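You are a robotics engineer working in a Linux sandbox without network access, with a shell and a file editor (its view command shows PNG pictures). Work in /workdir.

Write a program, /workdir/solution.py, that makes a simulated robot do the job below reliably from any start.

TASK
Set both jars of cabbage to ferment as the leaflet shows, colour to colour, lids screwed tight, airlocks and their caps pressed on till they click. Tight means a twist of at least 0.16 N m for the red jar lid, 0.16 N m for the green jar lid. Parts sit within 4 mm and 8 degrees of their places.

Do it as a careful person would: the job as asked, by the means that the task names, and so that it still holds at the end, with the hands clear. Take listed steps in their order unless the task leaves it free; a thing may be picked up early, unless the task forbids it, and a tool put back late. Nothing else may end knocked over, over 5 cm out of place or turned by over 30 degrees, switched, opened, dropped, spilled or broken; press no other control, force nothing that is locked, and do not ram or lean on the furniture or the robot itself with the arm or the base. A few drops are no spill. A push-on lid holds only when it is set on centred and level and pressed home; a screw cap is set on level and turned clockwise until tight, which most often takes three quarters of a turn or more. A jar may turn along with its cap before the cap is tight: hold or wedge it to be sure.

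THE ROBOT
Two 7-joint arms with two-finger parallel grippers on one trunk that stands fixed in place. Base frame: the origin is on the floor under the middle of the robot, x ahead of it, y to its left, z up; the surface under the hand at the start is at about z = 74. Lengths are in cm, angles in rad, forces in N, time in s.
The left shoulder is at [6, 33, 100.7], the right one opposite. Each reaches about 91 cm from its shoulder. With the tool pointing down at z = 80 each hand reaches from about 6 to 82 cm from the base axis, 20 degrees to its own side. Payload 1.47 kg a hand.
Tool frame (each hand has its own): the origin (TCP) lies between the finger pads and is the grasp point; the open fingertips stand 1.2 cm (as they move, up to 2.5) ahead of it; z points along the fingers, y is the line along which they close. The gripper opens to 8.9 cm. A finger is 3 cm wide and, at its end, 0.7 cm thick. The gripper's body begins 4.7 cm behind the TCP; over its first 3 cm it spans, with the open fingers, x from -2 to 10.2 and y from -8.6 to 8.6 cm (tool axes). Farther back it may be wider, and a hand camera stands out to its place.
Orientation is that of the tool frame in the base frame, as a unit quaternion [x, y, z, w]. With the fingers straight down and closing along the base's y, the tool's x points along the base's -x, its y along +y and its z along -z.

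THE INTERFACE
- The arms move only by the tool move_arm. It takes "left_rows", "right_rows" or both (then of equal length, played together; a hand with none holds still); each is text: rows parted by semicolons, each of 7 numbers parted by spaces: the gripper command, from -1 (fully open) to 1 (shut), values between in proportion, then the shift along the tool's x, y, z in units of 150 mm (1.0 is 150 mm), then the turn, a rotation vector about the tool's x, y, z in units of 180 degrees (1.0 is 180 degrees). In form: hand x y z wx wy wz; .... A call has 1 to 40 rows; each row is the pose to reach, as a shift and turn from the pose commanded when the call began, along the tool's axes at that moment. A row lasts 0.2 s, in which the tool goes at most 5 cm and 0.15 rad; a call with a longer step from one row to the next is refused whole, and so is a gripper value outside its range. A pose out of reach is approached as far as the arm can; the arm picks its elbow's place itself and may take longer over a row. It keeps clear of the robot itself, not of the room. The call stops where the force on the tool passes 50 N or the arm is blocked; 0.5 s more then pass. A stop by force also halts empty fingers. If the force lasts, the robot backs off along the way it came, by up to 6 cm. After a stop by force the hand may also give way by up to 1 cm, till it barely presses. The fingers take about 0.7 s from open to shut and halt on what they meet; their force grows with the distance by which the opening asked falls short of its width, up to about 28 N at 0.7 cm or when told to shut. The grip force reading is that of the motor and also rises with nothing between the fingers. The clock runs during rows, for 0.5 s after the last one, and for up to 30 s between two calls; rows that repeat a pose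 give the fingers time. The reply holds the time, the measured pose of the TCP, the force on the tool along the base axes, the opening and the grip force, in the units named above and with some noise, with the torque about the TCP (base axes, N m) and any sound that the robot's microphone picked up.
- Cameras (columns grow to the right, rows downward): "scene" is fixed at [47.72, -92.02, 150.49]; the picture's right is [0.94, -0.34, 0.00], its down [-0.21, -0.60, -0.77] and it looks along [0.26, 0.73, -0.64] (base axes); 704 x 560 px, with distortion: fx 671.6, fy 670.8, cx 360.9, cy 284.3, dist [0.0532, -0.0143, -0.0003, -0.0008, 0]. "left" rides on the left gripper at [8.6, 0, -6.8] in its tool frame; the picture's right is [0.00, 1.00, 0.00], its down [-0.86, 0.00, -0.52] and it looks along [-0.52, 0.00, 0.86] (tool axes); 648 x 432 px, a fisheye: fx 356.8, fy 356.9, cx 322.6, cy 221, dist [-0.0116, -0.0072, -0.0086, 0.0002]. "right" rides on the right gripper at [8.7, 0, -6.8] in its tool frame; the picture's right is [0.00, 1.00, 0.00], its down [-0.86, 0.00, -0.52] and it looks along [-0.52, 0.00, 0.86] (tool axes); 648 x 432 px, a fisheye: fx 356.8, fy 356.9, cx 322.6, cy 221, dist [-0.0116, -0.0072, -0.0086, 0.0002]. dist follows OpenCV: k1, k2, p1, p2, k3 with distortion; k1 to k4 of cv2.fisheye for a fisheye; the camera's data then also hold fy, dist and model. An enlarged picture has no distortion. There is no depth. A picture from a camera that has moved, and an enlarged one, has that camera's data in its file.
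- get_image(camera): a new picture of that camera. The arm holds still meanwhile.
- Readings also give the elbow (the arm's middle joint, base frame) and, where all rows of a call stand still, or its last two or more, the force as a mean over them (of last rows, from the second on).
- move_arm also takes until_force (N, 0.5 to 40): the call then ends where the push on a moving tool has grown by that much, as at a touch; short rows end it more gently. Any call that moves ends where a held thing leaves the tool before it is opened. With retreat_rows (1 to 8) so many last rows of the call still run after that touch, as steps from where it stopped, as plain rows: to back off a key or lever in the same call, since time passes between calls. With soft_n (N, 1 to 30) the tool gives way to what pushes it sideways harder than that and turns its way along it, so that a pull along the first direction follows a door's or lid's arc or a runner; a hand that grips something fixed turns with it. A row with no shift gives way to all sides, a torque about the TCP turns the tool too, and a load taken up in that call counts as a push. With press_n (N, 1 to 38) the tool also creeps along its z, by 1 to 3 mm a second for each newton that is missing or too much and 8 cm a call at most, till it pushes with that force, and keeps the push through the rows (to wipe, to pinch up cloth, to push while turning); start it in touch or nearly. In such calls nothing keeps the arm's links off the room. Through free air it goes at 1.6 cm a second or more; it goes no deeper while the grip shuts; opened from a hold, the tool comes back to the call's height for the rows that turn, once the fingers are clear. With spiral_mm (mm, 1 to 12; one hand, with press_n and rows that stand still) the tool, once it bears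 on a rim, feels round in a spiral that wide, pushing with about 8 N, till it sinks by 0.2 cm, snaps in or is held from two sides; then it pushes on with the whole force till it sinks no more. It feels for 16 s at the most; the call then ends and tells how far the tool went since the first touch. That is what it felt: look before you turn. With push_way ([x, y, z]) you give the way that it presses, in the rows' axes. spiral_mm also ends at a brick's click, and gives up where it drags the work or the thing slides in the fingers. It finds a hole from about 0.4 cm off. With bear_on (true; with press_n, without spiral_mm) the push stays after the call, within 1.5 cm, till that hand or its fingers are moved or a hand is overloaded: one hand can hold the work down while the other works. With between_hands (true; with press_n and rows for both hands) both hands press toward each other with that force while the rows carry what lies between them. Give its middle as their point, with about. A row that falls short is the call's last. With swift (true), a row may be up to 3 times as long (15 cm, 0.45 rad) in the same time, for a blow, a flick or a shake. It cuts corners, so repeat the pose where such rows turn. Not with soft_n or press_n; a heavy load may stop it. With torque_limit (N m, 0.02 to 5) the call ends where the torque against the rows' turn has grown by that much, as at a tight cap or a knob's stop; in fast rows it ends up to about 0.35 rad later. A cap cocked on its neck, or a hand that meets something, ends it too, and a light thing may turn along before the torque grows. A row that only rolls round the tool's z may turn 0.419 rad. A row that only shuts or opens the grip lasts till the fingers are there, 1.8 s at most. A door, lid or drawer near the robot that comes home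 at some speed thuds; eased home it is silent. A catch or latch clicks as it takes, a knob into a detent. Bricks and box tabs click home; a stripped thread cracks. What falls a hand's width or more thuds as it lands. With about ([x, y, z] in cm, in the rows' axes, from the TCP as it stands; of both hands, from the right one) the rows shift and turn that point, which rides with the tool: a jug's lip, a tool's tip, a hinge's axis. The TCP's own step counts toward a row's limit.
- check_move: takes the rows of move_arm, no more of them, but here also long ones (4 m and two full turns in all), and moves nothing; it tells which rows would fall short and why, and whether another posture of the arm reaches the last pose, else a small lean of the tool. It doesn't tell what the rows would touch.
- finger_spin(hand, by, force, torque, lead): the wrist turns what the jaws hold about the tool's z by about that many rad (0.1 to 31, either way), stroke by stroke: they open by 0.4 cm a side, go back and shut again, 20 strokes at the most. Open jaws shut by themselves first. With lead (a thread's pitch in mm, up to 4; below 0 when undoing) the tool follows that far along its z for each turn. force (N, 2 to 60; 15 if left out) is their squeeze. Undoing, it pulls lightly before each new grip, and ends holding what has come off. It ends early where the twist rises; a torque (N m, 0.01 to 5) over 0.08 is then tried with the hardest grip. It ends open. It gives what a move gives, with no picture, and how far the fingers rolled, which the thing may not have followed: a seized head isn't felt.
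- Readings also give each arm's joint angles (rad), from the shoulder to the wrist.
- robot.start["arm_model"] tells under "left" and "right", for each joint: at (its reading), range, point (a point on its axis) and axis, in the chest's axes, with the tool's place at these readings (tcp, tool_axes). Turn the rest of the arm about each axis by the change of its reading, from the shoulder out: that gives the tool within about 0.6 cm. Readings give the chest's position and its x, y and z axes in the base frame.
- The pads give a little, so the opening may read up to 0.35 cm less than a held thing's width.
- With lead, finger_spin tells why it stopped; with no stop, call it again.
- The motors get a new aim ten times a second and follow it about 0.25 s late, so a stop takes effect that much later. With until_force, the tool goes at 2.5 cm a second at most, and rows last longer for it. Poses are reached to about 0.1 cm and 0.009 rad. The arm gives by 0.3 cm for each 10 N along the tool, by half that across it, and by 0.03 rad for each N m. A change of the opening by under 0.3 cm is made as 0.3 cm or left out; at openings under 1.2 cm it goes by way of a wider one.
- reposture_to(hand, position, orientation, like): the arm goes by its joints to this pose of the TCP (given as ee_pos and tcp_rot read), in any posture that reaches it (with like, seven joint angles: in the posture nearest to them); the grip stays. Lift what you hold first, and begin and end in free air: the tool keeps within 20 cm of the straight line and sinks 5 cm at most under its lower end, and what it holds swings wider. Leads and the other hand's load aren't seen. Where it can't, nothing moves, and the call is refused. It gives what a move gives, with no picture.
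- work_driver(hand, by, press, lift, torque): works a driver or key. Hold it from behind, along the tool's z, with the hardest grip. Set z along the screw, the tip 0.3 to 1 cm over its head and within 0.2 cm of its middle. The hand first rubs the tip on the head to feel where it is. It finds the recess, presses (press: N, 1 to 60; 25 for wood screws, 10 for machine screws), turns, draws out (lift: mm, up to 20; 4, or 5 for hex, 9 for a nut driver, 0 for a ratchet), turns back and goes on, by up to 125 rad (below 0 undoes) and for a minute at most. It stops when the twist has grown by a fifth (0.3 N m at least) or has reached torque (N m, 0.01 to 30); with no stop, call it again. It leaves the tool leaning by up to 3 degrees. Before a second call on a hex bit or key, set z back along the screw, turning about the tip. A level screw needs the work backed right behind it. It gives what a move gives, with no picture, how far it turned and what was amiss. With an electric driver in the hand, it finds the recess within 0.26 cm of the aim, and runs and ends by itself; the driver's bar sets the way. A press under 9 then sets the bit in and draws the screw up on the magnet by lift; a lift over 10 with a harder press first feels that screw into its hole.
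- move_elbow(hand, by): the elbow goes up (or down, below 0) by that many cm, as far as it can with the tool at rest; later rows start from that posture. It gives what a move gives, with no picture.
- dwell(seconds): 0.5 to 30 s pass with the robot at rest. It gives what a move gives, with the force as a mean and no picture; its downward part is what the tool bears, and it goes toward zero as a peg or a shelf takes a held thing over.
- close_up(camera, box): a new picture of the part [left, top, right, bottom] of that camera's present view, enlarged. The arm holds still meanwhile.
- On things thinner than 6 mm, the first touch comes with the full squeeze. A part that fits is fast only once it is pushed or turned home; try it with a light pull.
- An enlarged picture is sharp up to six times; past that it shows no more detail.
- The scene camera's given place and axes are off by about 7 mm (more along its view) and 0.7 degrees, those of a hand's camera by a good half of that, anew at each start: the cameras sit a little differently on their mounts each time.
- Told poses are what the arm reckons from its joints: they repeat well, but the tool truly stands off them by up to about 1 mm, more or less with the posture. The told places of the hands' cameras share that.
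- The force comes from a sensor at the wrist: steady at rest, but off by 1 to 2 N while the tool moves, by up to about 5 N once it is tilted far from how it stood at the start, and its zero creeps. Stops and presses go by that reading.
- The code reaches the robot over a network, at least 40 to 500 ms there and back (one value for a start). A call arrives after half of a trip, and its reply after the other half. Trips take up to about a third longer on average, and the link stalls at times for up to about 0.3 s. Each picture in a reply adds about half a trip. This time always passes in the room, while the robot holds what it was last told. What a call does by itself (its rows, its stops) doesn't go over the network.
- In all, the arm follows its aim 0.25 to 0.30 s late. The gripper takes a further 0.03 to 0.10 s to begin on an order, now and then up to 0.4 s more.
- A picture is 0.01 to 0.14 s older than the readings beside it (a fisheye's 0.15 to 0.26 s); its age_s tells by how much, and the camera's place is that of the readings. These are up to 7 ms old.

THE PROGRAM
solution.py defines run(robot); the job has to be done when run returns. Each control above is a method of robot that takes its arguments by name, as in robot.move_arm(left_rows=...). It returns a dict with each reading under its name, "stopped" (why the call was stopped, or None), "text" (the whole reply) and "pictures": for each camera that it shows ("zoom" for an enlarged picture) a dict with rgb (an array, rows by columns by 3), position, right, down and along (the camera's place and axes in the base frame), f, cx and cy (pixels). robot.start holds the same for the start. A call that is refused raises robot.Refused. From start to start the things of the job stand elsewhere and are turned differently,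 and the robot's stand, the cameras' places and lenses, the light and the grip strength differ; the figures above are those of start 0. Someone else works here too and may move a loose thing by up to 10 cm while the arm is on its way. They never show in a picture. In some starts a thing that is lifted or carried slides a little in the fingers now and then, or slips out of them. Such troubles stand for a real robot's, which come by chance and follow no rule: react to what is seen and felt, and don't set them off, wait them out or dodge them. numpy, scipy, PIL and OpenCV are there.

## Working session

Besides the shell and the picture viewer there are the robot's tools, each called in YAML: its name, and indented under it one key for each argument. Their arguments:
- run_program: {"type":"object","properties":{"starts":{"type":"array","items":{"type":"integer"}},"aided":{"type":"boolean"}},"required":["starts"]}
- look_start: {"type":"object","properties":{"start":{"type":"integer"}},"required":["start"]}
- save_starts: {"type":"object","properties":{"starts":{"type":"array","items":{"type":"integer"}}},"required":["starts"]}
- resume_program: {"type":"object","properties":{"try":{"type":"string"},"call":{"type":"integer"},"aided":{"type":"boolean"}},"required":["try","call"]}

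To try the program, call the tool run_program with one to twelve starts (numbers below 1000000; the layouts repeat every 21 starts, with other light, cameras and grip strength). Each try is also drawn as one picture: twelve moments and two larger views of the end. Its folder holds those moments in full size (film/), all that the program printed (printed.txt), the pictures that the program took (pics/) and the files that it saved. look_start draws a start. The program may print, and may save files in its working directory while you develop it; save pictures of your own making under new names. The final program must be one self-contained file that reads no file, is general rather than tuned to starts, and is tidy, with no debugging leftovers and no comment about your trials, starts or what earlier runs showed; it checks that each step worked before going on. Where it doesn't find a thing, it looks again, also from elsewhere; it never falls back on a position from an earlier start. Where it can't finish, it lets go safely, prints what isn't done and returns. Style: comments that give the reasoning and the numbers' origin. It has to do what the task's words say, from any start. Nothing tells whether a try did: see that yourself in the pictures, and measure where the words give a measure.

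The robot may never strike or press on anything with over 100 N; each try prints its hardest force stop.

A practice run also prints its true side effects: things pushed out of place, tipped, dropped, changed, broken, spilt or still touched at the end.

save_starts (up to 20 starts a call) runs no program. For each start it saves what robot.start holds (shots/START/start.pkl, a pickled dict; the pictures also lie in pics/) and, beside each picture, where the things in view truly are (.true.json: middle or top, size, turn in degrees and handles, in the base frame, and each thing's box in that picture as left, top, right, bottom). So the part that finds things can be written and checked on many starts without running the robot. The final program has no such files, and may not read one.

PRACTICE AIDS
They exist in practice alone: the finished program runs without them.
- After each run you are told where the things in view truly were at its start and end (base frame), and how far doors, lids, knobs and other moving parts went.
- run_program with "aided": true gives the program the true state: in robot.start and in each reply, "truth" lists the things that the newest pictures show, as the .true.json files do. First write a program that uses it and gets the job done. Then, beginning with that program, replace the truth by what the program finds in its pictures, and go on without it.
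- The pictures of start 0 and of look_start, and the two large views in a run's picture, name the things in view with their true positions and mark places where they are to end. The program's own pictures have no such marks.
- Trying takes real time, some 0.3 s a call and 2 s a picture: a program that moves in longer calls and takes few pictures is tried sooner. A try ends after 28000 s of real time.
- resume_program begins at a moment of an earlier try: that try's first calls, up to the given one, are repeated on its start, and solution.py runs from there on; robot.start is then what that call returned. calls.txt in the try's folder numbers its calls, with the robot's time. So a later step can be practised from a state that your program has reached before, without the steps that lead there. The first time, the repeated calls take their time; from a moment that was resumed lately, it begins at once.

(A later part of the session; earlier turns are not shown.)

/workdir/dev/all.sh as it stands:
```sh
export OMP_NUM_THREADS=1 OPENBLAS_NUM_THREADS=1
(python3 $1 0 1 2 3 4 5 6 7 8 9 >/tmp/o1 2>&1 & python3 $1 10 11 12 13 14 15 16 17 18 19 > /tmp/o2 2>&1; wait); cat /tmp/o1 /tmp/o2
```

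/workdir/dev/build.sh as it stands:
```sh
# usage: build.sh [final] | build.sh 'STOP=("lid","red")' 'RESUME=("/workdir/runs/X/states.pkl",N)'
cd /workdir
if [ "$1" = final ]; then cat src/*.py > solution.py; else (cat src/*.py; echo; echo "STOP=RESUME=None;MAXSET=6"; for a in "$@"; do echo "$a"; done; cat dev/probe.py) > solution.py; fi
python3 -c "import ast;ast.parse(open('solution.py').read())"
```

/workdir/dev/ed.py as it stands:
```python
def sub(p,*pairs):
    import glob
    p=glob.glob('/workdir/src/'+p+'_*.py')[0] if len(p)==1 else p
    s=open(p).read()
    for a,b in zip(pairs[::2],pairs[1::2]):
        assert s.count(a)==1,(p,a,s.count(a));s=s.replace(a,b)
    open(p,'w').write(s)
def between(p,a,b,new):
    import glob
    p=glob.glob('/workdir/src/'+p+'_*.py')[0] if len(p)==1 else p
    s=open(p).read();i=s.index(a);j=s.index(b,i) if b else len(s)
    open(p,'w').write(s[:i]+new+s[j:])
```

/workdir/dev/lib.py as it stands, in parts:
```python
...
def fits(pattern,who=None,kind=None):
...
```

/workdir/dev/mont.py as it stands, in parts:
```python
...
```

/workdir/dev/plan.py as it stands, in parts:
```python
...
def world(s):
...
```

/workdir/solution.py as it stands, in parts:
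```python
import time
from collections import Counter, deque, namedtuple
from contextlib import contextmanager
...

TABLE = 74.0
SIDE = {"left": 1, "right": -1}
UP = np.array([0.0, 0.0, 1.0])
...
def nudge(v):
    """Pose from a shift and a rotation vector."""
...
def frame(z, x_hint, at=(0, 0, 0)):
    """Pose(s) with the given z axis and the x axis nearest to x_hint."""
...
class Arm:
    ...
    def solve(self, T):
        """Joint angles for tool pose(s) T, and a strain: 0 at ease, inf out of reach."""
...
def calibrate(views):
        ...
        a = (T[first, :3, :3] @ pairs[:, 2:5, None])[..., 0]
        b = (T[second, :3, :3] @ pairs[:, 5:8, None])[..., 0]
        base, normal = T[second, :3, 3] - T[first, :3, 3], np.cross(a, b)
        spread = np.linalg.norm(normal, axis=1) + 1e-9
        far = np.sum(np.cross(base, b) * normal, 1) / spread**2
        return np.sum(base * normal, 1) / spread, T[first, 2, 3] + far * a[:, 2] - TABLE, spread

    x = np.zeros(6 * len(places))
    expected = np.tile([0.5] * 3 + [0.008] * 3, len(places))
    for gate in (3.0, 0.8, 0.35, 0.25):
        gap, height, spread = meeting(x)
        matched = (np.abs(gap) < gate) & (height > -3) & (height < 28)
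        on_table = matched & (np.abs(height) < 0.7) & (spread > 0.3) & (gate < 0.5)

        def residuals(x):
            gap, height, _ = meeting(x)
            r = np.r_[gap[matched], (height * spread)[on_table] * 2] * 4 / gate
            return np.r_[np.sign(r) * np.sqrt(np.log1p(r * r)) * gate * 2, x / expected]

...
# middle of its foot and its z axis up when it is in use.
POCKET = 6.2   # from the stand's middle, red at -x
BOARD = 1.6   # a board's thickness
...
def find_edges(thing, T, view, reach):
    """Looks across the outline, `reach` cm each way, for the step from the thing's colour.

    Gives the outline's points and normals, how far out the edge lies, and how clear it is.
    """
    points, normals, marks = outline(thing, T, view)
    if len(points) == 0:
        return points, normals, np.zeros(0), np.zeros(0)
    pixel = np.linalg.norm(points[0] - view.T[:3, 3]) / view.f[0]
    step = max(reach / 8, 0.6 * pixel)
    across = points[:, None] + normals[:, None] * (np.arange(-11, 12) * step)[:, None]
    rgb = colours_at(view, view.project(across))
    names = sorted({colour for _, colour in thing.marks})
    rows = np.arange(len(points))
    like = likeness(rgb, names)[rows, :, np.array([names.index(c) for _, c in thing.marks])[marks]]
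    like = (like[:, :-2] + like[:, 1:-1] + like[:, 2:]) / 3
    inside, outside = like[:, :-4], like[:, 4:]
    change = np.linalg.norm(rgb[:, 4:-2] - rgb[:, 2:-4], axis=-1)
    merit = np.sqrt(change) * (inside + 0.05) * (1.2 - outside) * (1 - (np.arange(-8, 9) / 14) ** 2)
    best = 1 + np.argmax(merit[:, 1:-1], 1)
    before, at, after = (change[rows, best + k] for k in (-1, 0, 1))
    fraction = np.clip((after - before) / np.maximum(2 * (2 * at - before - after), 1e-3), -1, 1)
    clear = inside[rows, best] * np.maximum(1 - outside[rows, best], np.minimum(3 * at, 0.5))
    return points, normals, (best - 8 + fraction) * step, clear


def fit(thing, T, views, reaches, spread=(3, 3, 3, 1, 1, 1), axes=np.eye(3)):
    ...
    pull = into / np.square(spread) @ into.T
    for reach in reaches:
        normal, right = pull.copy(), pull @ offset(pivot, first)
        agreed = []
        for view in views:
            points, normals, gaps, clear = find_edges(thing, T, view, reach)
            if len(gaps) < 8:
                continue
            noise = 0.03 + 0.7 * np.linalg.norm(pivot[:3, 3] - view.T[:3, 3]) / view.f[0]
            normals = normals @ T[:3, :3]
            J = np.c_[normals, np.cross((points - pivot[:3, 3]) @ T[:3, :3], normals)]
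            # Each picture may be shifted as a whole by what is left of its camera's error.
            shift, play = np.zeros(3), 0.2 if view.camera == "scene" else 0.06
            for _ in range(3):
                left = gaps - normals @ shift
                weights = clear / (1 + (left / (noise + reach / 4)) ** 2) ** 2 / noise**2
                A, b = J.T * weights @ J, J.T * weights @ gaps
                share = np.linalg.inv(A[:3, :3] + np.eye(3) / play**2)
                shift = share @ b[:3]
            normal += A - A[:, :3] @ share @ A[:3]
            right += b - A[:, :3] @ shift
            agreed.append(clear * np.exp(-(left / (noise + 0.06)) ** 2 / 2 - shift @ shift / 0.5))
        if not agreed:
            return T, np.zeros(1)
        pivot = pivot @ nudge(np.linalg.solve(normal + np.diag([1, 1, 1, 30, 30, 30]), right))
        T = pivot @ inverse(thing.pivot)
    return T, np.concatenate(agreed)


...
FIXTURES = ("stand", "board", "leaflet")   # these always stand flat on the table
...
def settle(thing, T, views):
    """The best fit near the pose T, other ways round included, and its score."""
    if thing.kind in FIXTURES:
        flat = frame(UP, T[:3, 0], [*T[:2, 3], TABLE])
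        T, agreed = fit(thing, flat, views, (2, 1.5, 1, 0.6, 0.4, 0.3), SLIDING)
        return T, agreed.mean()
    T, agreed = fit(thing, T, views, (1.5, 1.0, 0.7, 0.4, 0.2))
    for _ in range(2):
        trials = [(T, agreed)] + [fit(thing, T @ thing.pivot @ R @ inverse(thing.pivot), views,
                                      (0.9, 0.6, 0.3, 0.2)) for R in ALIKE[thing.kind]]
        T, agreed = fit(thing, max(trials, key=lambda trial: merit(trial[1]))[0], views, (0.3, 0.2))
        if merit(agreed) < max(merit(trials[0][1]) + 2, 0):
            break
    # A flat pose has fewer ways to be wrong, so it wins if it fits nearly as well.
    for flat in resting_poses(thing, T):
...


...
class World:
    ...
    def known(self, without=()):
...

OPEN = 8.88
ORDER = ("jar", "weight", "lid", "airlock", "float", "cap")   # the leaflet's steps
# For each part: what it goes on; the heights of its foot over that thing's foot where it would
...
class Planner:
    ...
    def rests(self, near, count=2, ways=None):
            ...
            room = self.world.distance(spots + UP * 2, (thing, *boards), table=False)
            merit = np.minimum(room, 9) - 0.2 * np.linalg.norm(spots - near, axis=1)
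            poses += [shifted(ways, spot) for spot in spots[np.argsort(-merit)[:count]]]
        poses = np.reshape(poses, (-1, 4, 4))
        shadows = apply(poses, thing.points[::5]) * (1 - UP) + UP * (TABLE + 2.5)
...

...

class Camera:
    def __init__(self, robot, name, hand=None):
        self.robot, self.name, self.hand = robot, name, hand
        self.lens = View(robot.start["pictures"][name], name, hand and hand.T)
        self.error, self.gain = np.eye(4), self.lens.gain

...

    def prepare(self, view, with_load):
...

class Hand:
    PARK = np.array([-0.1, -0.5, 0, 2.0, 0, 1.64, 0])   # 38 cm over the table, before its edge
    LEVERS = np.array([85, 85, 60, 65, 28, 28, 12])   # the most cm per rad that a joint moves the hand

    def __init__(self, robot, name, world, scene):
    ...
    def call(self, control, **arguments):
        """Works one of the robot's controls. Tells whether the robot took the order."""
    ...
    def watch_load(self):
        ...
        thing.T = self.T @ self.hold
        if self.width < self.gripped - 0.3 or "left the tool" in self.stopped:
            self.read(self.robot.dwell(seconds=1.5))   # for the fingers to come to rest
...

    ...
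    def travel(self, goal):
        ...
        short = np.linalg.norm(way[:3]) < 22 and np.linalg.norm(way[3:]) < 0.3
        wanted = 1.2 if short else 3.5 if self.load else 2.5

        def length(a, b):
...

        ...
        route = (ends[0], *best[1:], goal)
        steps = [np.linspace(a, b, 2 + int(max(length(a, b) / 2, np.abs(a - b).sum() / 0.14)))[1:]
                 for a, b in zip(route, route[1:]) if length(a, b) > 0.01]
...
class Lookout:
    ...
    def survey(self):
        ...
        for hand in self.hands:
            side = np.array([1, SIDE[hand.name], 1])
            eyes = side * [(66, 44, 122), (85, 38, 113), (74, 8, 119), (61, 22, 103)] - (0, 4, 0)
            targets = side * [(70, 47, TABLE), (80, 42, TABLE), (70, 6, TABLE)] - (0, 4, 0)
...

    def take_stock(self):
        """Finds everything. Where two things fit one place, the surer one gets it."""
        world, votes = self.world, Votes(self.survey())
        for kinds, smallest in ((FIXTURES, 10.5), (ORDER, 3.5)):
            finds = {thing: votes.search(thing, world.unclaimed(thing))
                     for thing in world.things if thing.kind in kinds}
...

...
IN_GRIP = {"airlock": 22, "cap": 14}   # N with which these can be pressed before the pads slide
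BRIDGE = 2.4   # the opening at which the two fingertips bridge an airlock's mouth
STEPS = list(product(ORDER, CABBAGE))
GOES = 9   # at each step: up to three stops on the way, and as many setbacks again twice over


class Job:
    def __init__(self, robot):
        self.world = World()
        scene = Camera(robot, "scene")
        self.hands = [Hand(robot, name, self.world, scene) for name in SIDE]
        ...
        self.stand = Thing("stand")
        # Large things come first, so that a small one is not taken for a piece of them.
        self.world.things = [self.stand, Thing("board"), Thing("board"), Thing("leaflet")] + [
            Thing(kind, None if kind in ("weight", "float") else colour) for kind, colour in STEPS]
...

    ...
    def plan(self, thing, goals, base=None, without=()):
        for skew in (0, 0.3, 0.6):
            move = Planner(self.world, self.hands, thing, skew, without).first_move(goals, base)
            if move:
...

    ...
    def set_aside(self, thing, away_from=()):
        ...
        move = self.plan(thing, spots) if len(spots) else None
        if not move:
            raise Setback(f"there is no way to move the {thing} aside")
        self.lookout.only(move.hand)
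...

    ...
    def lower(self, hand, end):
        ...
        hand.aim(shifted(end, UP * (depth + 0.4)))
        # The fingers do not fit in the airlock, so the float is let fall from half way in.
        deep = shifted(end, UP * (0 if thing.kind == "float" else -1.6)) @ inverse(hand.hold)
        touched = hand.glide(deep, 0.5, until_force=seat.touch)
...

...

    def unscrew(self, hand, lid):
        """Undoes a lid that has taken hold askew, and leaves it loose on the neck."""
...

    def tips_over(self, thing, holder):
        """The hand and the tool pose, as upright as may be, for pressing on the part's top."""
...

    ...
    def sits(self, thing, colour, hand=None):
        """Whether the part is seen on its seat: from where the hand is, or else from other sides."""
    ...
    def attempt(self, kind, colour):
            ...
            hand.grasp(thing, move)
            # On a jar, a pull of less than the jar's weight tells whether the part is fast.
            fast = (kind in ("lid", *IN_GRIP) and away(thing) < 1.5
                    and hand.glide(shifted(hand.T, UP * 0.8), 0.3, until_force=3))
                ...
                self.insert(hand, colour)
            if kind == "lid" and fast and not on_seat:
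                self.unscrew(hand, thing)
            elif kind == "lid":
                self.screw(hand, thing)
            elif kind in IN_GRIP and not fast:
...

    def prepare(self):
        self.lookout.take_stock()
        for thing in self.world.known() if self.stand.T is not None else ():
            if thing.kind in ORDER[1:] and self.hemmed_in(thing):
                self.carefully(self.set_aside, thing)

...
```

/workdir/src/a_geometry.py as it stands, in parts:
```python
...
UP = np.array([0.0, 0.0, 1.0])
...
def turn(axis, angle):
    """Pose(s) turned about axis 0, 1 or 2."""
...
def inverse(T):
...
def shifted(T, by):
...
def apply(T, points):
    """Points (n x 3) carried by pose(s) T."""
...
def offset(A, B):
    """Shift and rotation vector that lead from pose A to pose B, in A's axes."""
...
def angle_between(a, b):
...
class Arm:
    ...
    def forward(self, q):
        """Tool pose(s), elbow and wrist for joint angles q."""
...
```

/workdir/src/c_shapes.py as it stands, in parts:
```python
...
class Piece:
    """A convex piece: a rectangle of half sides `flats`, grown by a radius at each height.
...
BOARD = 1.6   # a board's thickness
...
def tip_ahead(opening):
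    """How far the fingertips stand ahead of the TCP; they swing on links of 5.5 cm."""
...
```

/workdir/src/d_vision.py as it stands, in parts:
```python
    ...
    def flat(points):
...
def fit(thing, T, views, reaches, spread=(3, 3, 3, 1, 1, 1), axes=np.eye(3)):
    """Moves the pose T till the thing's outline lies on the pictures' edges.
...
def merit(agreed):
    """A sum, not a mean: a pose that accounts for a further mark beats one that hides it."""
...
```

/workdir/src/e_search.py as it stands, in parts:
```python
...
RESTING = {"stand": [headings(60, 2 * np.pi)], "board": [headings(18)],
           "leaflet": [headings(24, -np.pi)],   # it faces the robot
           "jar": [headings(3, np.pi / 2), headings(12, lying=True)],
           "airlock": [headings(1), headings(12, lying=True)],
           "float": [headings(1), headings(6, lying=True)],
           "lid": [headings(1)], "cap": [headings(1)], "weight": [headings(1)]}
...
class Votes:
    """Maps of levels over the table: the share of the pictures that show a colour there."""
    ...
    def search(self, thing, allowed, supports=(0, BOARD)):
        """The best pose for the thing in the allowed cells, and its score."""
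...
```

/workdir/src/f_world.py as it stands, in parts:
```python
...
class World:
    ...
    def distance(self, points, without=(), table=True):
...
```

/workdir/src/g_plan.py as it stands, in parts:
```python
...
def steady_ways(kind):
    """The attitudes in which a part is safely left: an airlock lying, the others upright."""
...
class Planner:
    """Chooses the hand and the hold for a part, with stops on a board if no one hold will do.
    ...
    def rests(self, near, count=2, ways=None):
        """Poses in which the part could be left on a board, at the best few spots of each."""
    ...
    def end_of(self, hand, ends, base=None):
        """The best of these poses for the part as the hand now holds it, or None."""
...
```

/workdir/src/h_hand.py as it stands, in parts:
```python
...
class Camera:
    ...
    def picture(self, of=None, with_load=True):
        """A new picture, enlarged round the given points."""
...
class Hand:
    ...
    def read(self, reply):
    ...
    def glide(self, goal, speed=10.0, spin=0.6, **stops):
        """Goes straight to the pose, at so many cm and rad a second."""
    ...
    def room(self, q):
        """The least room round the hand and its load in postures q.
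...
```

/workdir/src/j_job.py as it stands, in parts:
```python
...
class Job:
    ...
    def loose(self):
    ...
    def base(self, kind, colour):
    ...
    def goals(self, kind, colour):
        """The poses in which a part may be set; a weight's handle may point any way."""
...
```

View /tmp/a.png

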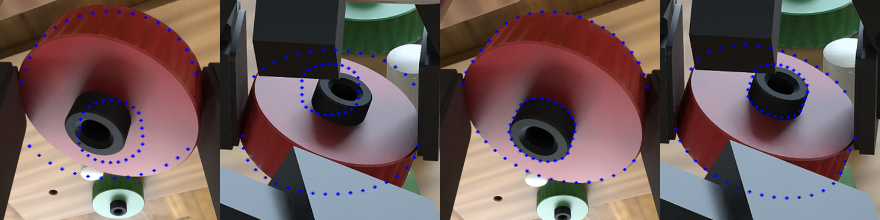

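```bash
cd /workdir; cat > dev/mh.py <<'E'
exec(open('dev/lib.py').read())
n=0
for d in fits(('023_*','020_*')[int(sys.argv[1])>0],'measure_hold'):
    thing,views=d['thing'],d['views'];t=d['true']
    if t is None: continue
    H=views[0].carrier;axes=H[:3,:3];before=inverse(H)@thing.T;n+=1
    def worth(T):
        seen=[fit(thing,T,[view],(0.12,))[1] for view in views];swing=np.linalg.norm(offset(thing.T,T)[3:])
        return sum(max(merit(a),0) for a in seen)-.6*swing*len(seen[0])
    T=fit(thing,thing.T,views,(0.3,0.2,0.12),[0.2]*3+[0.02]*3,axes)[0];R=(0.9,0.6,0.4,0.2,0.12)
    old=[fit(thing,shifted(H@turn(1,s)@before,-UP*drop),views,R,(0.8,0.2,0.8,0.02,0.2,0.02),axes)[0] for drop in np.arange(0,.6*thing.radius,1.2) for s in(0,-.45,.45)]
    new=old+[fit(thing,thing.T,views,R,(.5,.2,.5,.3,.3,.3),axes)[0]];out=[]
    for c in(old,new):
        o=max(c,key=worth);o=o if worth(o)>1.2*worth(T)+1 else T
        out.append((np.linalg.norm(apply(o,[thing.middle])[0]-t['centre']),np.degrees(angle_between(o[:3,2],UP))-t['tilt']))
    if out[0]!=out[1] or out[0][0]>.6 or abs(out[0][1])>7: print(d['run'],d['n'],thing,'old %.2f %.0f new %.2f %.0f'%(*out[0],*out[1]),'true tilt',t['tilt'])
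print(n)
E
bash dev/all.sh dev/mh.py
```

```text
023_start53 68 red jar old 0.11 1 new 0.12 1 true tilt 0
023_start60 91 green jar old 0.16 2 new 0.21 1 true tilt 0
023_start63 405 green airlock old 0.21 -10 new 0.17 1 true tilt 101
023_start63 408 green airlock old 0.20 -10 new 0.17 1 true tilt 101
023_start66 205 red lid old 0.23 -12 new 0.19 1 true tilt 17
023_start66 217 red lid old 0.09 -10 new 0.09 -10 true tilt 13
179
020_start42 263 green airlock old 0.26 -10 new 0.26 -10 true tilt 99
020_start42 266 green airlock old 0.28 -10 new 0.28 -10 true tilt 99
020_start58 91 green jar old 0.18 -1 new 0.17 -1 true tilt 1
180
```

```bash
cd /workdir; cat > /tmp/e.py <<'E'
exec(open('/workdir/dev/ed.py').read())
between('h','        # It may also have slid down','        if worth(other)','''        # It may also have slid down between the pads, swung about the line along which they close,
        # or be held askew. With such freedom a wrong edge is easily taken, so it has to fit much better.
        starts = [(shifted(self.T @ turn(1, swing) @ before, -UP * drop), (0.8, 0.2, 0.8, 0.02, 0.2, 0.02))
                  for drop in np.arange(0, 0.6 * thing.radius, 1.2) for swing in (0, -0.45, 0.45)]
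        starts.append((thing.T, (0.5, 0.2, 0.5, 0.3, 0.3, 0.3)))
        other = max((fit(thing, start, views, (0.9, 0.6, 0.4, 0.2, 0.12), spread, axes)[0]
                     for start, spread in starts), key=worth)
''')
E
python3 /tmp/e.py; cat runs/01[6-8]_*/log.txt runs/02[03]_*/log.txt | grep SETBACK | sed -E 's/.*SETBACK //; s/(red|green) //' | sort | uniq -c | sort -rn; grep "==== STEP" runs/023_start68/log.txt | sed -n 5,9p; grep -l "slipped out" runs/01[6-8]_*/log.txt runs/02[03]_*/log.txt | cut -d/ -f2 | xargs
```

```text
      7 there is no way to take the cap
      6 the lid does not sit right
      5 the weight has moved
      4 there is no place for the cap
      4 the jar is nowhere to be seen
      4 stopped (left hand): the arm was blocked (forearm on something outside); the commanded pose is now the measuone
      3 the weight slipped out of the fingers
      3 the lid has moved
      3 the float has moved
      3 the airlock has moved
      2 the jar does not sit right
      2 the float is nowhere to be seen
      2 the float has slid too far in the fingers
      2 the cap does not go onto its seat
      2 the airlock did not click
      2 out of reach
      1 there is no way to take the float
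      1 there is no way to take the airlock
      1 the lid does not go onto its seat
      1 the left arm met something
      1 the jar slipped out of the fingers
      1 the jar has turned in the fingers
      1 the jar has slid too far in the fingers
      1 the fingers did not get hold of the weight
      1 the fingers did not get hold of the jar
      1 the cap has slid too far in the fingers
      1 the cap has moved
      1 the cap did not click
      1 the airlock is not where it was
      1 stopped in row 21 (left hand): the arm was blocked (forearm on something outside); the commanded pose is now the measuone
      1 stopped in row 13 (left hand): the arm was blocked (forearm on something outside); the commanded pose is now the measuone
256 c130 ==== STEP lid red
323 c157 ==== STEP lid green
388 c184 ==== STEP airlock red
454 c216 ==== STEP airlock green
513 c258 ==== STEP float red
018_start37 023_start53 023_start60 023_start65
```

```bash
cd /workdir; bash dev/build.sh 'RESUME=("/workdir/runs/023_start68/states.pkl",184)' 'STOP=("airlock","green")' 'MAXSET=3'; cat >> solution.py <<'E'
_att=Job.attempt;_sits=Job.sits;_H=dict(first=True,n=2)
def _a(j,kind,colour):
    if _H.pop('first',0): del j.fitted['lid','red'];return
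    if kind=='airlock': raise SystemExit
    return _att(j,kind,colour)
def _s(j,*a):
    _H['n']-=1
    return _H['n']<0 and _sits(j,*a)
Job.attempt=_a;Job.sits=_s
E
```

```text
(no output)
```

resume_program:
  try: "023_start68"
  call: 184
  aided: true

```text
start 68: the program ran to its end; ended at 620 s after 82 calls; force stops 0; side effects: none; picture: runs/024_start68/film.png
truly, at the start (base frame, cm): jar stand middle [64.3, -12.9, 75.6], turned -98.0 degrees; red cabbage jar middle [58.0, 9.3, 82.4], turned -151.0 degrees; glass weight middle [49.7, 6.0, 76.3], turned 0.0 degrees; airlock float middle [63.9, 19.6, 77.5], turned -94.0 degrees; white cabbage jar middle [49.1, -48.3, 82.4], turned -136.0 degrees; glass weight middle [44.8, -23.9, 75.5], turned -76.0 degrees; airlock float middle [61.0, -40.9, 77.5], turned -90.0 degrees; red jar lid middle [61.0, -47.3, 76.9], turned -103.0 degrees; red airlock middle [85.4, 30.3, 75.6], turned 76.0 degrees; red airlock cap middle [75.0, -53.8, 75.6], turned 115.0 degrees; green jar lid middle [48.4, -3.5, 75.3], turned -178.0 degrees; green airlock middle [67.1, -57.6, 75.6], turned -161.0 degrees; green airlock cap middle [56.4, 27.0, 76.3], turned -147.0 degrees; fermenting set right board middle [60.0, -40.9, 74.8], turned -90.0 degrees; fermenting set left board middle [62.9, 19.7, 74.8], turned -94.0 degrees
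truly, at the end (base frame, cm): jar stand middle [64.2, -13.2, 75.6], turned -89.0 degrees; red cabbage jar middle [64.1, -7.0, 82.0], turned -86.0 degrees; glass weight middle [64.3, -7.0, 87.0], turned 7.0 degrees; airlock float middle [63.9, 19.6, 77.5], turned -94.0 degrees; white cabbage jar middle [64.2, -19.4, 82.0], turned -91.0 degrees; glass weight middle [64.3, -19.3, 87.0], turned -121.0 degrees; airlock float middle [61.0, -40.9, 77.5], turned -90.0 degrees; red jar lid middle [64.1, -7.0, 89.2], turned -56.0 degrees; red airlock middle [85.4, 30.3, 75.6], turned 76.0 degrees; red airlock cap middle [75.0, -53.8, 75.6], turned 115.0 degrees; green jar lid middle [64.2, -19.4, 88.8], turned 166.0 degrees; green airlock middle [67.1, -57.6, 75.6], turned -161.0 degrees; green airlock cap middle [56.4, 27.0, 76.3], turned -147.0 degrees; fermenting set leaflet middle [94.9, -7.2, 87.3], turned -90.0 degrees; fermenting set left board middle [62.9, 19.7, 74.8], turned -94.0 degrees; fermenting set right board middle [60.0, -40.9, 74.8], turned -90.0 degrees
Setback: the red lid was on askew.
Setback: the red lid was on askew.
Setback: the red lid has moved.
```

```bash
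cd /workdir; grep -v " repo " runs/024_start68/log.txt | sed -E 's/^[0-9]+ //; s/  \. //' | cut -c1-170 | tail -36
```

```text
c218 PLAN red lid right tilt 0 hold 0 w5.95 open 7.6 final True cost 0.0
c220 grasp red lid 0.90 n68 d 0.03 -0.03 0.03 r0.1 at 65.2 -6.8 89.3 t0 err -0.03 -0.14 0.13 t0
c221 r move 65.11 -6.80 90.38 F -0.1 0.2 0.1 M -0.05 0.00 0.00 w 7.56 un=6
c222 r move 65.11 -6.77 90.43 F 0.0 1.0 0.2 M -0.03 -0.04 0.01 w 5.87
c223 r move 65.14 -6.80 90.53 F -0.4 0.8 0.1 M -0.01 -0.02 0.01 w 5.87 un=3 stopped=FORCE
c224 r fing 64.67 -6.83 91.12 F -0.2 0.3 -0.2 M -0.06 -0.02 0.00 w 7.29 by=-10 fingers rolled=-10.001 strokes=8
c225 r move 64.67 -6.83 91.14 F -0.4 0.3 0.3 M -0.07 -0.04 0.01 w 5.87 un=3 stopped=FORCE
c226 r move 64.67 -6.83 91.14 F -0.2 0.2 -0.1 M -0.05 -0.02 0.00 w 7.56
c227 r move 64.69 -6.81 94.86 F -0.1 0.5 0.0 M -0.09 0.01 0.00 w 7.56
c227 SETBACK the red lid was on askew
c227 ==== STEP lid red
c231 sits red lid 0.90 n137 d -0.78 -0.12 0.46 r0.6 at 64.5 -6.9 89.3 t0 err -0.03 -0.03 0.08 t0
c235 sits red lid 0.50 n138 d -0.68 0.01 0.14 r9.1 at 64.6 -6.8 89.0 t1 err 0.06 0.11 -0.24 t0
c235 PLAN red lid right tilt 0 hold 0 w5.95 open 7.6 final True cost 0.0
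c237 grasp red lid 0.22 n68 d -0.20 -0.08 0.03 r0.1 at 64.8 -6.9 88.8 t0 err 0.31 0.03 -0.35 t0
c237 SETBACK the red lid has moved
c237 ==== STEP lid red
c241 sits red lid 0.71 n138 d -0.78 -0.10 0.40 r0.8 at 64.5 -6.9 89.2 t0 err -0.03 -0.00 0.02 t0
c245 sits red lid 0.91 n137 d -0.75 -0.12 0.46 r1.6 at 64.5 -6.9 89.3 t1 err 0.00 -0.03 0.08 t0
c245 NOT SITTING red lid
c249 locate red lid 0.88 d -0.6 -0.1 0.4 at 64.4 -6.9 89.2 t0 err -0.10 -0.03 0.04 t0
c253 sits red lid 0.72 n139 d -0.75 -0.16 0.42 r0.7 at 64.5 -6.9 89.2 t0 err 0.01 -0.05 0.04 t0
c257 sits red lid 0.15 n138 d -0.13 -0.01 -0.13 r7.8 at 65.1 -6.8 88.7 t1 err 0.63 0.07 -0.51 t0
c257 NOT SITTING red lid
c257 PLAN red lid right tilt 0 hold 0 w5.95 open 7.6 final True cost 0.0
c259 grasp red lid 0.93 n68 d 0.03 -0.03 0.03 r0.1 at 64.4 -7.0 89.3 t0 err -0.07 -0.07 0.07 t0
c260 r move 64.41 -6.90 90.36 F -0.1 0.4 0.1 M -0.08 -0.01 0.01 w 7.56 un=6
c261 r move 64.42 -6.90 90.48 F -1.2 2.1 0.5 M -0.05 0.05 -0.02 w 5.97
c262 r move 64.40 -6.88 90.47 F -0.6 1.4 0.4 M -0.07 0.00 -0.01 w 5.97 un=3 stopped=FORCE
c263 r fing 64.06 -6.89 90.56 F -0.2 0.3 0.0 M -0.06 -0.01 0.01 w 7.42 by=-10 stopped=it turns too hard, or the strokes slip, at about fingers rolled=-0.942 strokes=3
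c264 r move 64.07 -6.90 90.57 F -0.2 0.3 0.5 M -0.07 -0.02 0.00 w 5.91 un=3 stopped=FORCE
c265 r move 64.06 -6.91 90.56 F -0.4 0.4 0.0 M -0.07 -0.04 0.01 w 7.52
c266 r move 64.07 -6.92 94.32 F -0.4 0.5 -0.3 M -0.08 -0.05 0.01 w 7.52
c266 SETBACK the red lid was on askew
c266 GAVE UP
c266 END cpu 4
```

```bash
cd /workdir; cat > /tmp/e.py <<'E'
exec(open('/workdir/dev/ed.py').read())
between('j','    def unscrew','    def tips_over','')
sub('j','''            if kind == "lid" and fast and not on_seat:
                self.unscrew(hand, thing)
            elif kind == "lid":
''','''            if kind == "lid":
''','''GOES = 9   # at each step: up to three stops on the way, and as many setbacks again twice over
''','''GOES = 9   # at each step: four for a part that has to be set down on the way, five for setbacks
''','''BRIDGE = 2.4   # the opening at which the two fingertips bridge an airlock's mouth
''','''BRIDGE = 2.4   # the opening at which both fingertips bear on an airlock's rim, 3.2 cm across
''','''            # On a jar, a pull of less than the jar's weight tells whether the part is fast.
''','''            # On a jar, a pull of less than the jar's 5 N tells whether the part has taken hold.
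''','''        for skew in (0, 0.3, 0.6):
''','''        """The next move for a part; the fingers come at it askew only if they must."""
        for skew in (0, 0.3, 0.6):
''','''        for _ in range(2):
            hand.call("finger_spin"''','''        for _ in range(2):   # the thread takes about a turn; the square pocket holds the jar
            hand.call("finger_spin"''','''            if not move:
                for other in''','''            if not move:   # see whether one of the three nearest parts is what stands in the way
                for other in''','''    def prepare(self):
        self.lookout.take_stock()
''','''    def prepare(self):
        """Finds everything, and fetches out parts that the jars would later shut in."""
        self.lookout.take_stock()
''','''class Job:
''','''class Job:
    """The leaflet's steps, and what is done about setbacks."""

''','''        # Large things come first, so that a small one is not taken for a piece of them.
''','''''','''        # The fingers do not fit in the airlock, so the float is let fall from half way in.
''','''        # Aim well past the seat, since the joints give. Only the float is not taken to a touch:
        # the fingers do not fit in the airlock, so it slides down by itself from half way in.
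''')
sub('a','''import time
''','''"""Sets two jars of cabbage to ferment, in the order of the leaflet.

Each jar goes into the pocket with the dots of its colour; then come the weights, the lids,
the airlocks, the floats and the caps. Every step runs the same way:

1. find the part by fitting its outline to close pictures;
2. choose a hand and a hold that suit both its place and its seat;
3. measure the seat and the held part with the same camera, and lower the part to a touch;
4. screw a lid till the twist is felt, or press an airlock or a cap till the click is heard;
5. look whether the part sits.

Whatever goes otherwise is a setback: the hands are freed and the step is taken afresh.
Lengths are in cm, angles in rad and forces in N; poses are 4 x 4 matrices in the base frame.
Costs and their weights only rank choices against each other.
"""
import time
''','''TABLE = 74.0
''','''TABLE = 74.0   # the height of its top, from the task
''')
sub('b','''    expected = np.tile([0.5] * 3 + [0.008] * 3, len(places))
    for gate in (3.0, 0.8, 0.35, 0.25):
''','''    expected = np.tile([0.5] * 3 + [0.008] * 3, len(places))   # as the robot's description says
    for gate in (3.0, 0.8, 0.35, 0.25):   # by which two rays may miss; it weeds out false matches
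''')
sub('c','''POCKET = 6.2 ''','''# A profile is a list of radii, each with its height.
POCKET = 6.2 ''')
sub('d','''            noise = 0.03 + 0.7 * np.linalg.norm(pivot[:3, 3] - view.T[:3, 3]) / view.f[0]
''','''            # An edge is found to 0.7 pixels, and the shapes are true to 0.03 cm.
            noise = 0.03 + 0.7 * np.linalg.norm(pivot[:3, 3] - view.T[:3, 3]) / view.f[0]
''','''        pivot = pivot @ nudge(np.linalg.solve(normal + np.diag([1, 1, 1, 30, 30, 30]), right))
''','''        damping = np.diag([1, 1, 1, 30, 30, 30])   # for turns that the outline does not show
        pivot = pivot @ nudge(np.linalg.solve(normal + damping, right))
''','''    merit = np.sqrt(change) * (inside + 0.05) * (1.2 - outside) * (1 - (np.arange(-8, 9) / 14) ** 2)
    best = 1 + np.argmax(merit[:, 1:-1], 1)
''','''    nearness = 1 - (np.arange(-8, 9) / 14) ** 2
    likely = np.sqrt(change) * (inside + 0.05) * (1.2 - outside) * nearness
    best = 1 + np.argmax(likely[:, 1:-1], 1)
''')
sub('g','''            merit = np.minimum(room, 9) - 0.2 * np.linalg.norm(spots - near, axis=1)
            poses += [shifted(ways, spot) for spot in spots[np.argsort(-merit)[:count]]]
''','''            cost = 0.2 * np.linalg.norm(spots - near, axis=1) - np.minimum(room, 9)
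            poses += [shifted(ways, spot) for spot in spots[np.argsort(cost)[:count]]]
''','''OPEN = 8.88
''','''OPEN = 8.88   # the gripper's reading when it is wide open
''')
sub('h','''class Camera:
''','''class Camera:
    """One camera, with its mounting error and colour gains once they are known."""

''','''class Hand:
''','''class Hand:
    """One arm with its gripper and its camera, and what it carries."""

''','''        if self.width < self.gripped - 0.3 or''','''        # The pads give by up to 0.35 cm, so less than that means nothing.
        if self.width < self.gripped - 0.3 or''','''        wanted = 1.2 if short else 3.5 if self.load else 2.5
''','''        wanted = 1.2 if short else 3.5 if self.load else 2.5   # room; long moves cut corners
''','''        steps = [np.linspace(a, b, 2 + int(max(''','''        # A row may turn by 0.15 rad at most.
        steps = [np.linspace(a, b, 2 + int(max(''')
sub('i','''            side = np.array([1, SIDE[hand.name], 1])
''','''            # Together these take in all that the hand can reach, from above anything that stands there.
            side = np.array([1, SIDE[hand.name], 1])
''','''        for kinds, smallest in ((FIXTURES, 10.5), (ORDER, 3.5)):
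''','''        # Till the parts are found, only what is wider than any of them can be told to be clutter.
        for kinds, smallest in ((FIXTURES, 10.5), (ORDER, 3.5)):
''')
E
python3 /tmp/e.py; bash dev/build.sh final; awk 'length>105{print FILENAME":"FNR": "length}' src/*.py; awk 'length>100' src/*.py | wc -l; python3 - <<'E'
import ast,re,collections
s=open('/workdir/solution.py').read();t=ast.parse(s)
names=collections.Counter(re.findall(r'[A-Za-z_]\w*',re.sub(r'#.*','',s)))
for n in ast.walk(t):
    for x in ([n.name] if isinstance(n,(ast.FunctionDef,ast.ClassDef)) else [n.id] if isinstance(n,ast.Name) and isinstance(n.ctx,ast.Store) else [n.attr] if isinstance(n,ast.Attribute) and isinstance(n.ctx,ast.Store) else [a.asname or a.name for a in n.names] if isinstance(n,(ast.Import,ast.ImportFrom)) else []):
        if names[x]<2: print('unused',x,n.lineno)
for f in ast.walk(t):
    if isinstance(f,ast.FunctionDef):
        st={n.id for n in ast.walk(f) if isinstance(n,ast.Name) and isinstance(n.ctx,ast.Store)}|{a.arg for a in f.args.args};ld={n.id for n in ast.walk(f) if isinstance(n,ast.Name) and isinstance(n.ctx,ast.Load)}
        for x in st-ld-{'_','self'}: print('local unused',f.name,x)
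E
```

```text
src/c_shapes.py:54: 106
src/h_hand.py:194: 107
src/h_hand.py:286: 107
src/i_eyes.py:80: 113
src/j_job.py:79: 106
src/j_job.py:147: 107
32
unused on_level 231
unused __str__ 375
```

```bash
cd /workdir; python3 - <<'E'
exec(open('/workdir/dev/ed.py').read())
between('a','    def on_level','    def shows','')
E
awk 'length>100{print substr(FILENAME,5,1) FNR"|"$0}' src/*.py
```

```text
c54|    "dome": [Piece("grey", [(1.085, 3.7), (1.085, 3.77), (0.1, 3.9)])],   # what shows of a float in place
c60|    "leaflet": [Piece("paper", [(0, 0.8)], (21, 5), (0, 5, 0), faces=-UP),   # the table that it hides
e89|        for turns, support in product(RESTING[thing.kind], (0,) if thing.kind in FIXTURES else supports):
e134|        if merit(trial[1]) > (0.7 if thing.kind == "jar" and flat[2, 2] > 0.9 else 0.88) * merit(agreed):
f16|            + [(x, inner + 0.33, tip - z, 0.33) for x in (-1.2, 0, 1.2) for z in (0.33, 1.3, 2.6, 4)]
f98|        return self.distance(points, hollow).min() > -0.9 and self.distance(points, [thing]).min() < 0.6
f104|        thing.T = poses[np.argmax(self.distance(apply(poses, thing.points[::5]), [thing]).min(1) < 0.2)]
h55|    LEVERS = np.array([85, 85, 60, 65, 28, 28, 12])   # the most cm per rad that a joint moves the hand
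h157|        return self.call("reposture_to", hand=self.name, position=T[:3, 3].tolist(), like=q.tolist(),
h176|        """Goes to a tool pose or a posture, by way of raised postures where things stand between."""
h193|            away = np.linalg.norm(self.arm.forward(q)[0][:, None, :3, 3] - places[:, :3, 3], axis=-1)
h194|            return max(np.max(np.minimum(np.min(rooms - 0.25 + 0.15 * away, 1), wanted) - self.room(q)), 0)
h233|        T, agreed = fit(thing, thing.T, [self.camera.picture()], (0.5, 0.3, 0.2), [0.1] * 3 + [0.01] * 3)
h285|        # or be held askew. With such freedom a wrong edge is easily taken, so it has to fit much better.
h286|        starts = [(shifted(self.T @ turn(1, swing) @ before, -UP * drop), (0.8, 0.2, 0.8, 0.02, 0.2, 0.02))
i20|        """Pictures of the whole table: three slanting views a hand, then some from straight above."""
i24|            # Together these take in all that the hand can reach, from above anything that stands there.
i72|        blocked = np.maximum(2 - self.world.distance(sight, [thing, *without], table=False).min(1), 0)
i80|            cost += 2 * blocked + (2 if liked else 9) * np.abs(slant - liked) + 0.06 * far + 50 * bool(hand.load)
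i87|            # Glare and what stands in the way spoil one line of sight, so each look takes a new one.
i113|            thing.T = Votes(views).search(thing, allowed, (0, BOARD, 2 * BOARD))[0]   # or on the stand
j79|            spots = Planner(self.world, self.hands, thing).rests(thing.centre, 3, steady_ways(thing.kind))
j138|                        key=lambda trial: trial[1].mean() - 0.03 * np.linalg.norm(trial[0] - base.T))
j147|            end = Planner(self.world, self.hands, thing).end_of(hand, self.goals(thing.kind, colour), base)
j200|        hand.glide(frame(-UP, hand.T[:3, 0], lid.T[:3, 3] + UP * (0.3 + tip_ahead(hand.move.width))), 3)
j212|        rolls, leans = np.array(list(product(np.arange(24) * np.pi / 12, np.arange(-6, 7) * 0.12))).T
j250|        """Whether the part is seen on its seat: from where the hand is, or else from other sides."""
j253|        # A jar is seen less well than the rest, but one that misses its pocket stands 2 cm too high.
j258|            T, agreed = fit(shown, home, views, (0.6, 0.4, 0.2, 0.12), (0.3, 0.3, 0.3, 0.03, 0.03, 1))
j279|        thing = min((t for t in self.loose() if t.kind == kind and t.colour in (None, colour)), key=away)
j380|            print("Not done: " + ", ".join(f"the {colour} set's {kind}" for kind, colour in to_do) + ".")
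j387|    """Prints a setback and goes on. Any other fault counts as one, so that nothing stays in a hand."""
```

```bash
cd /workdir; cat > /tmp/e.py <<'E'
import glob
N={
'c54':'''    # What shows of a float that is in its airlock.
    "dome": [Piece("grey", [(1.085, 3.7), (1.085, 3.77), (0.1, 3.9)])],''',
'c60':'''    # The strip of table that it hides, the leaning sheet, and the prop behind it.
    "leaflet": [Piece("paper", [(0, 0.8)], (21, 5), (0, 5, 0), faces=-UP),''',
'e89':'''        supports = (0,) if thing.kind in FIXTURES else supports
        for turns, support in product(RESTING[thing.kind], supports):''',
'e134':'''        standing_jar = thing.kind == "jar" and flat[2, 2] > 0.9   # its lean hardly shows from above
        if merit(trial[1]) > (0.7 if standing_jar else 0.88) * merit(agreed):''',
'f16':'''            + [(x, inner + 0.33, tip - z, 0.33)
               for x in (-1.2, 0, 1.2) for z in (0.33, 1.3, 2.6, 4)]''',
'f98':'''        return (self.distance(points, hollow).min() > -0.9
                and self.distance(points, [thing]).min() < 0.6)''',
'f104':'''        gaps = self.distance(apply(poses, thing.points[::5]), [thing]).min(1)
        thing.T = poses[np.argmax(gaps < 0.2)]''',
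'h55':'''    LEVERS = np.array([85, 85, 60, 65, 28, 28, 12])   # cm per rad that each joint may move the hand''',
'h157':'''        return self.call("reposture_to", hand=self.name, like=q.tolist(),
                         position=T[:3, 3].tolist(),''',
'h176':'''        """Goes to a tool pose or a posture, by way of raised ones where things stand between."""''',
'h193':'''            tools = self.arm.forward(q)[0]
            away = np.linalg.norm(tools[:, None, :3, 3] - places[:, :3, 3], axis=-1)''',
'h194':'''            needed = np.minimum(np.min(rooms - 0.25 + 0.15 * away, 1), wanted)
            return max(np.max(needed - self.room(q)), 0)''',
'h233':'''        views = [self.camera.picture()]
        T, agreed = fit(thing, thing.T, views, (0.5, 0.3, 0.2), [0.1] * 3 + [0.01] * 3)''',
'h285':'''        # or be held askew. Such freedom invites wrong edges, so that has to fit much better.''',
'h286':'''        starts = [(shifted(self.T @ turn(1, swing) @ before, -UP * drop),
                   (0.8, 0.2, 0.8, 0.02, 0.2, 0.02))''',
'i20':'''        """Pictures of the whole table: three slanting views a hand, then some from above."""''',
'i24':'''            # Together these take in all that the hand can reach, from well over what stands there.''',
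'i72':'''        room = self.world.distance(sight, [thing, *without], table=False).min(1)
        drawback = (2 * np.maximum(2 - room, 0) + (2 if liked else 9) * np.abs(slant - liked)
                    + 0.06 * far)''',
'i80':'''            cost += drawback + 50 * bool(hand.load)''',
'i87':'''            # Glare or what stands between spoils one line of sight, so each look takes a new one.''',
'i113':'''            # It may have come to lie on the stand as well, which is as high as two boards.
            thing.T = Votes(views).search(thing, allowed, (0, BOARD, 2 * BOARD))[0]''',
'j79':'''            planner = Planner(self.world, self.hands, thing)
            spots = planner.rests(thing.centre, 3, steady_ways(thing.kind))''',
'j138':'''                        key=lambda f: f[1].mean() - 0.03 * np.linalg.norm(f[0] - base.T))''',
'j147':'''            goals = self.goals(thing.kind, colour)
            end = Planner(self.world, self.hands, thing).end_of(hand, goals, base)''',
'j200':'''        on_axis = lid.T[:3, 3] + UP * (0.3 + tip_ahead(hand.move.width))
        hand.glide(frame(-UP, hand.T[:3, 0], on_axis), 3)''',
'j212':'''        rolls, leans = np.array(list(product(np.arange(24) * np.pi / 12,
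                                             np.arange(-6, 7) * 0.12))).T''',
'j250':'''        """Whether the part is seen on its seat: from where the hand is, or from other sides."""''',
'j253':'''        # A jar is seen less well than the rest, but one that misses its pocket is 2 cm too high.''',
'j258':'''            T, agreed = fit(shown, home, views, (0.6, 0.4, 0.2, 0.12),
                            (0.3, 0.3, 0.3, 0.03, 0.03, 1))''',
'j279':'''        suitable = [t for t in self.loose() if t.kind == kind and t.colour in (None, colour)]
        thing = min(suitable, key=away)''',
'j380':'''            print("Not done:", ", ".join(f"the {colour} set's {kind}" for kind, colour in to_do))''',
'j387':'''    """Prints a setback and goes on. Any fault counts as one, so that nothing stays in a hand."""''',
}
for f in glob.glob('/workdir/src/*.py'):
    k=f.split('/')[-1][0];L=open(f).read().split('\n')
    for i,l in enumerate(L):
        if f'{k}{i+1}' in N: assert len(l)>100;L[i]=N[f'{k}{i+1}']
    open(f,'w').write('\n'.join(L))
E
python3 /tmp/e.py; awk 'length>100' src/*.py; rm -rf backup/src_025; cp -r src backup/src_025; bash dev/build.sh
```

```text
(no output)
```

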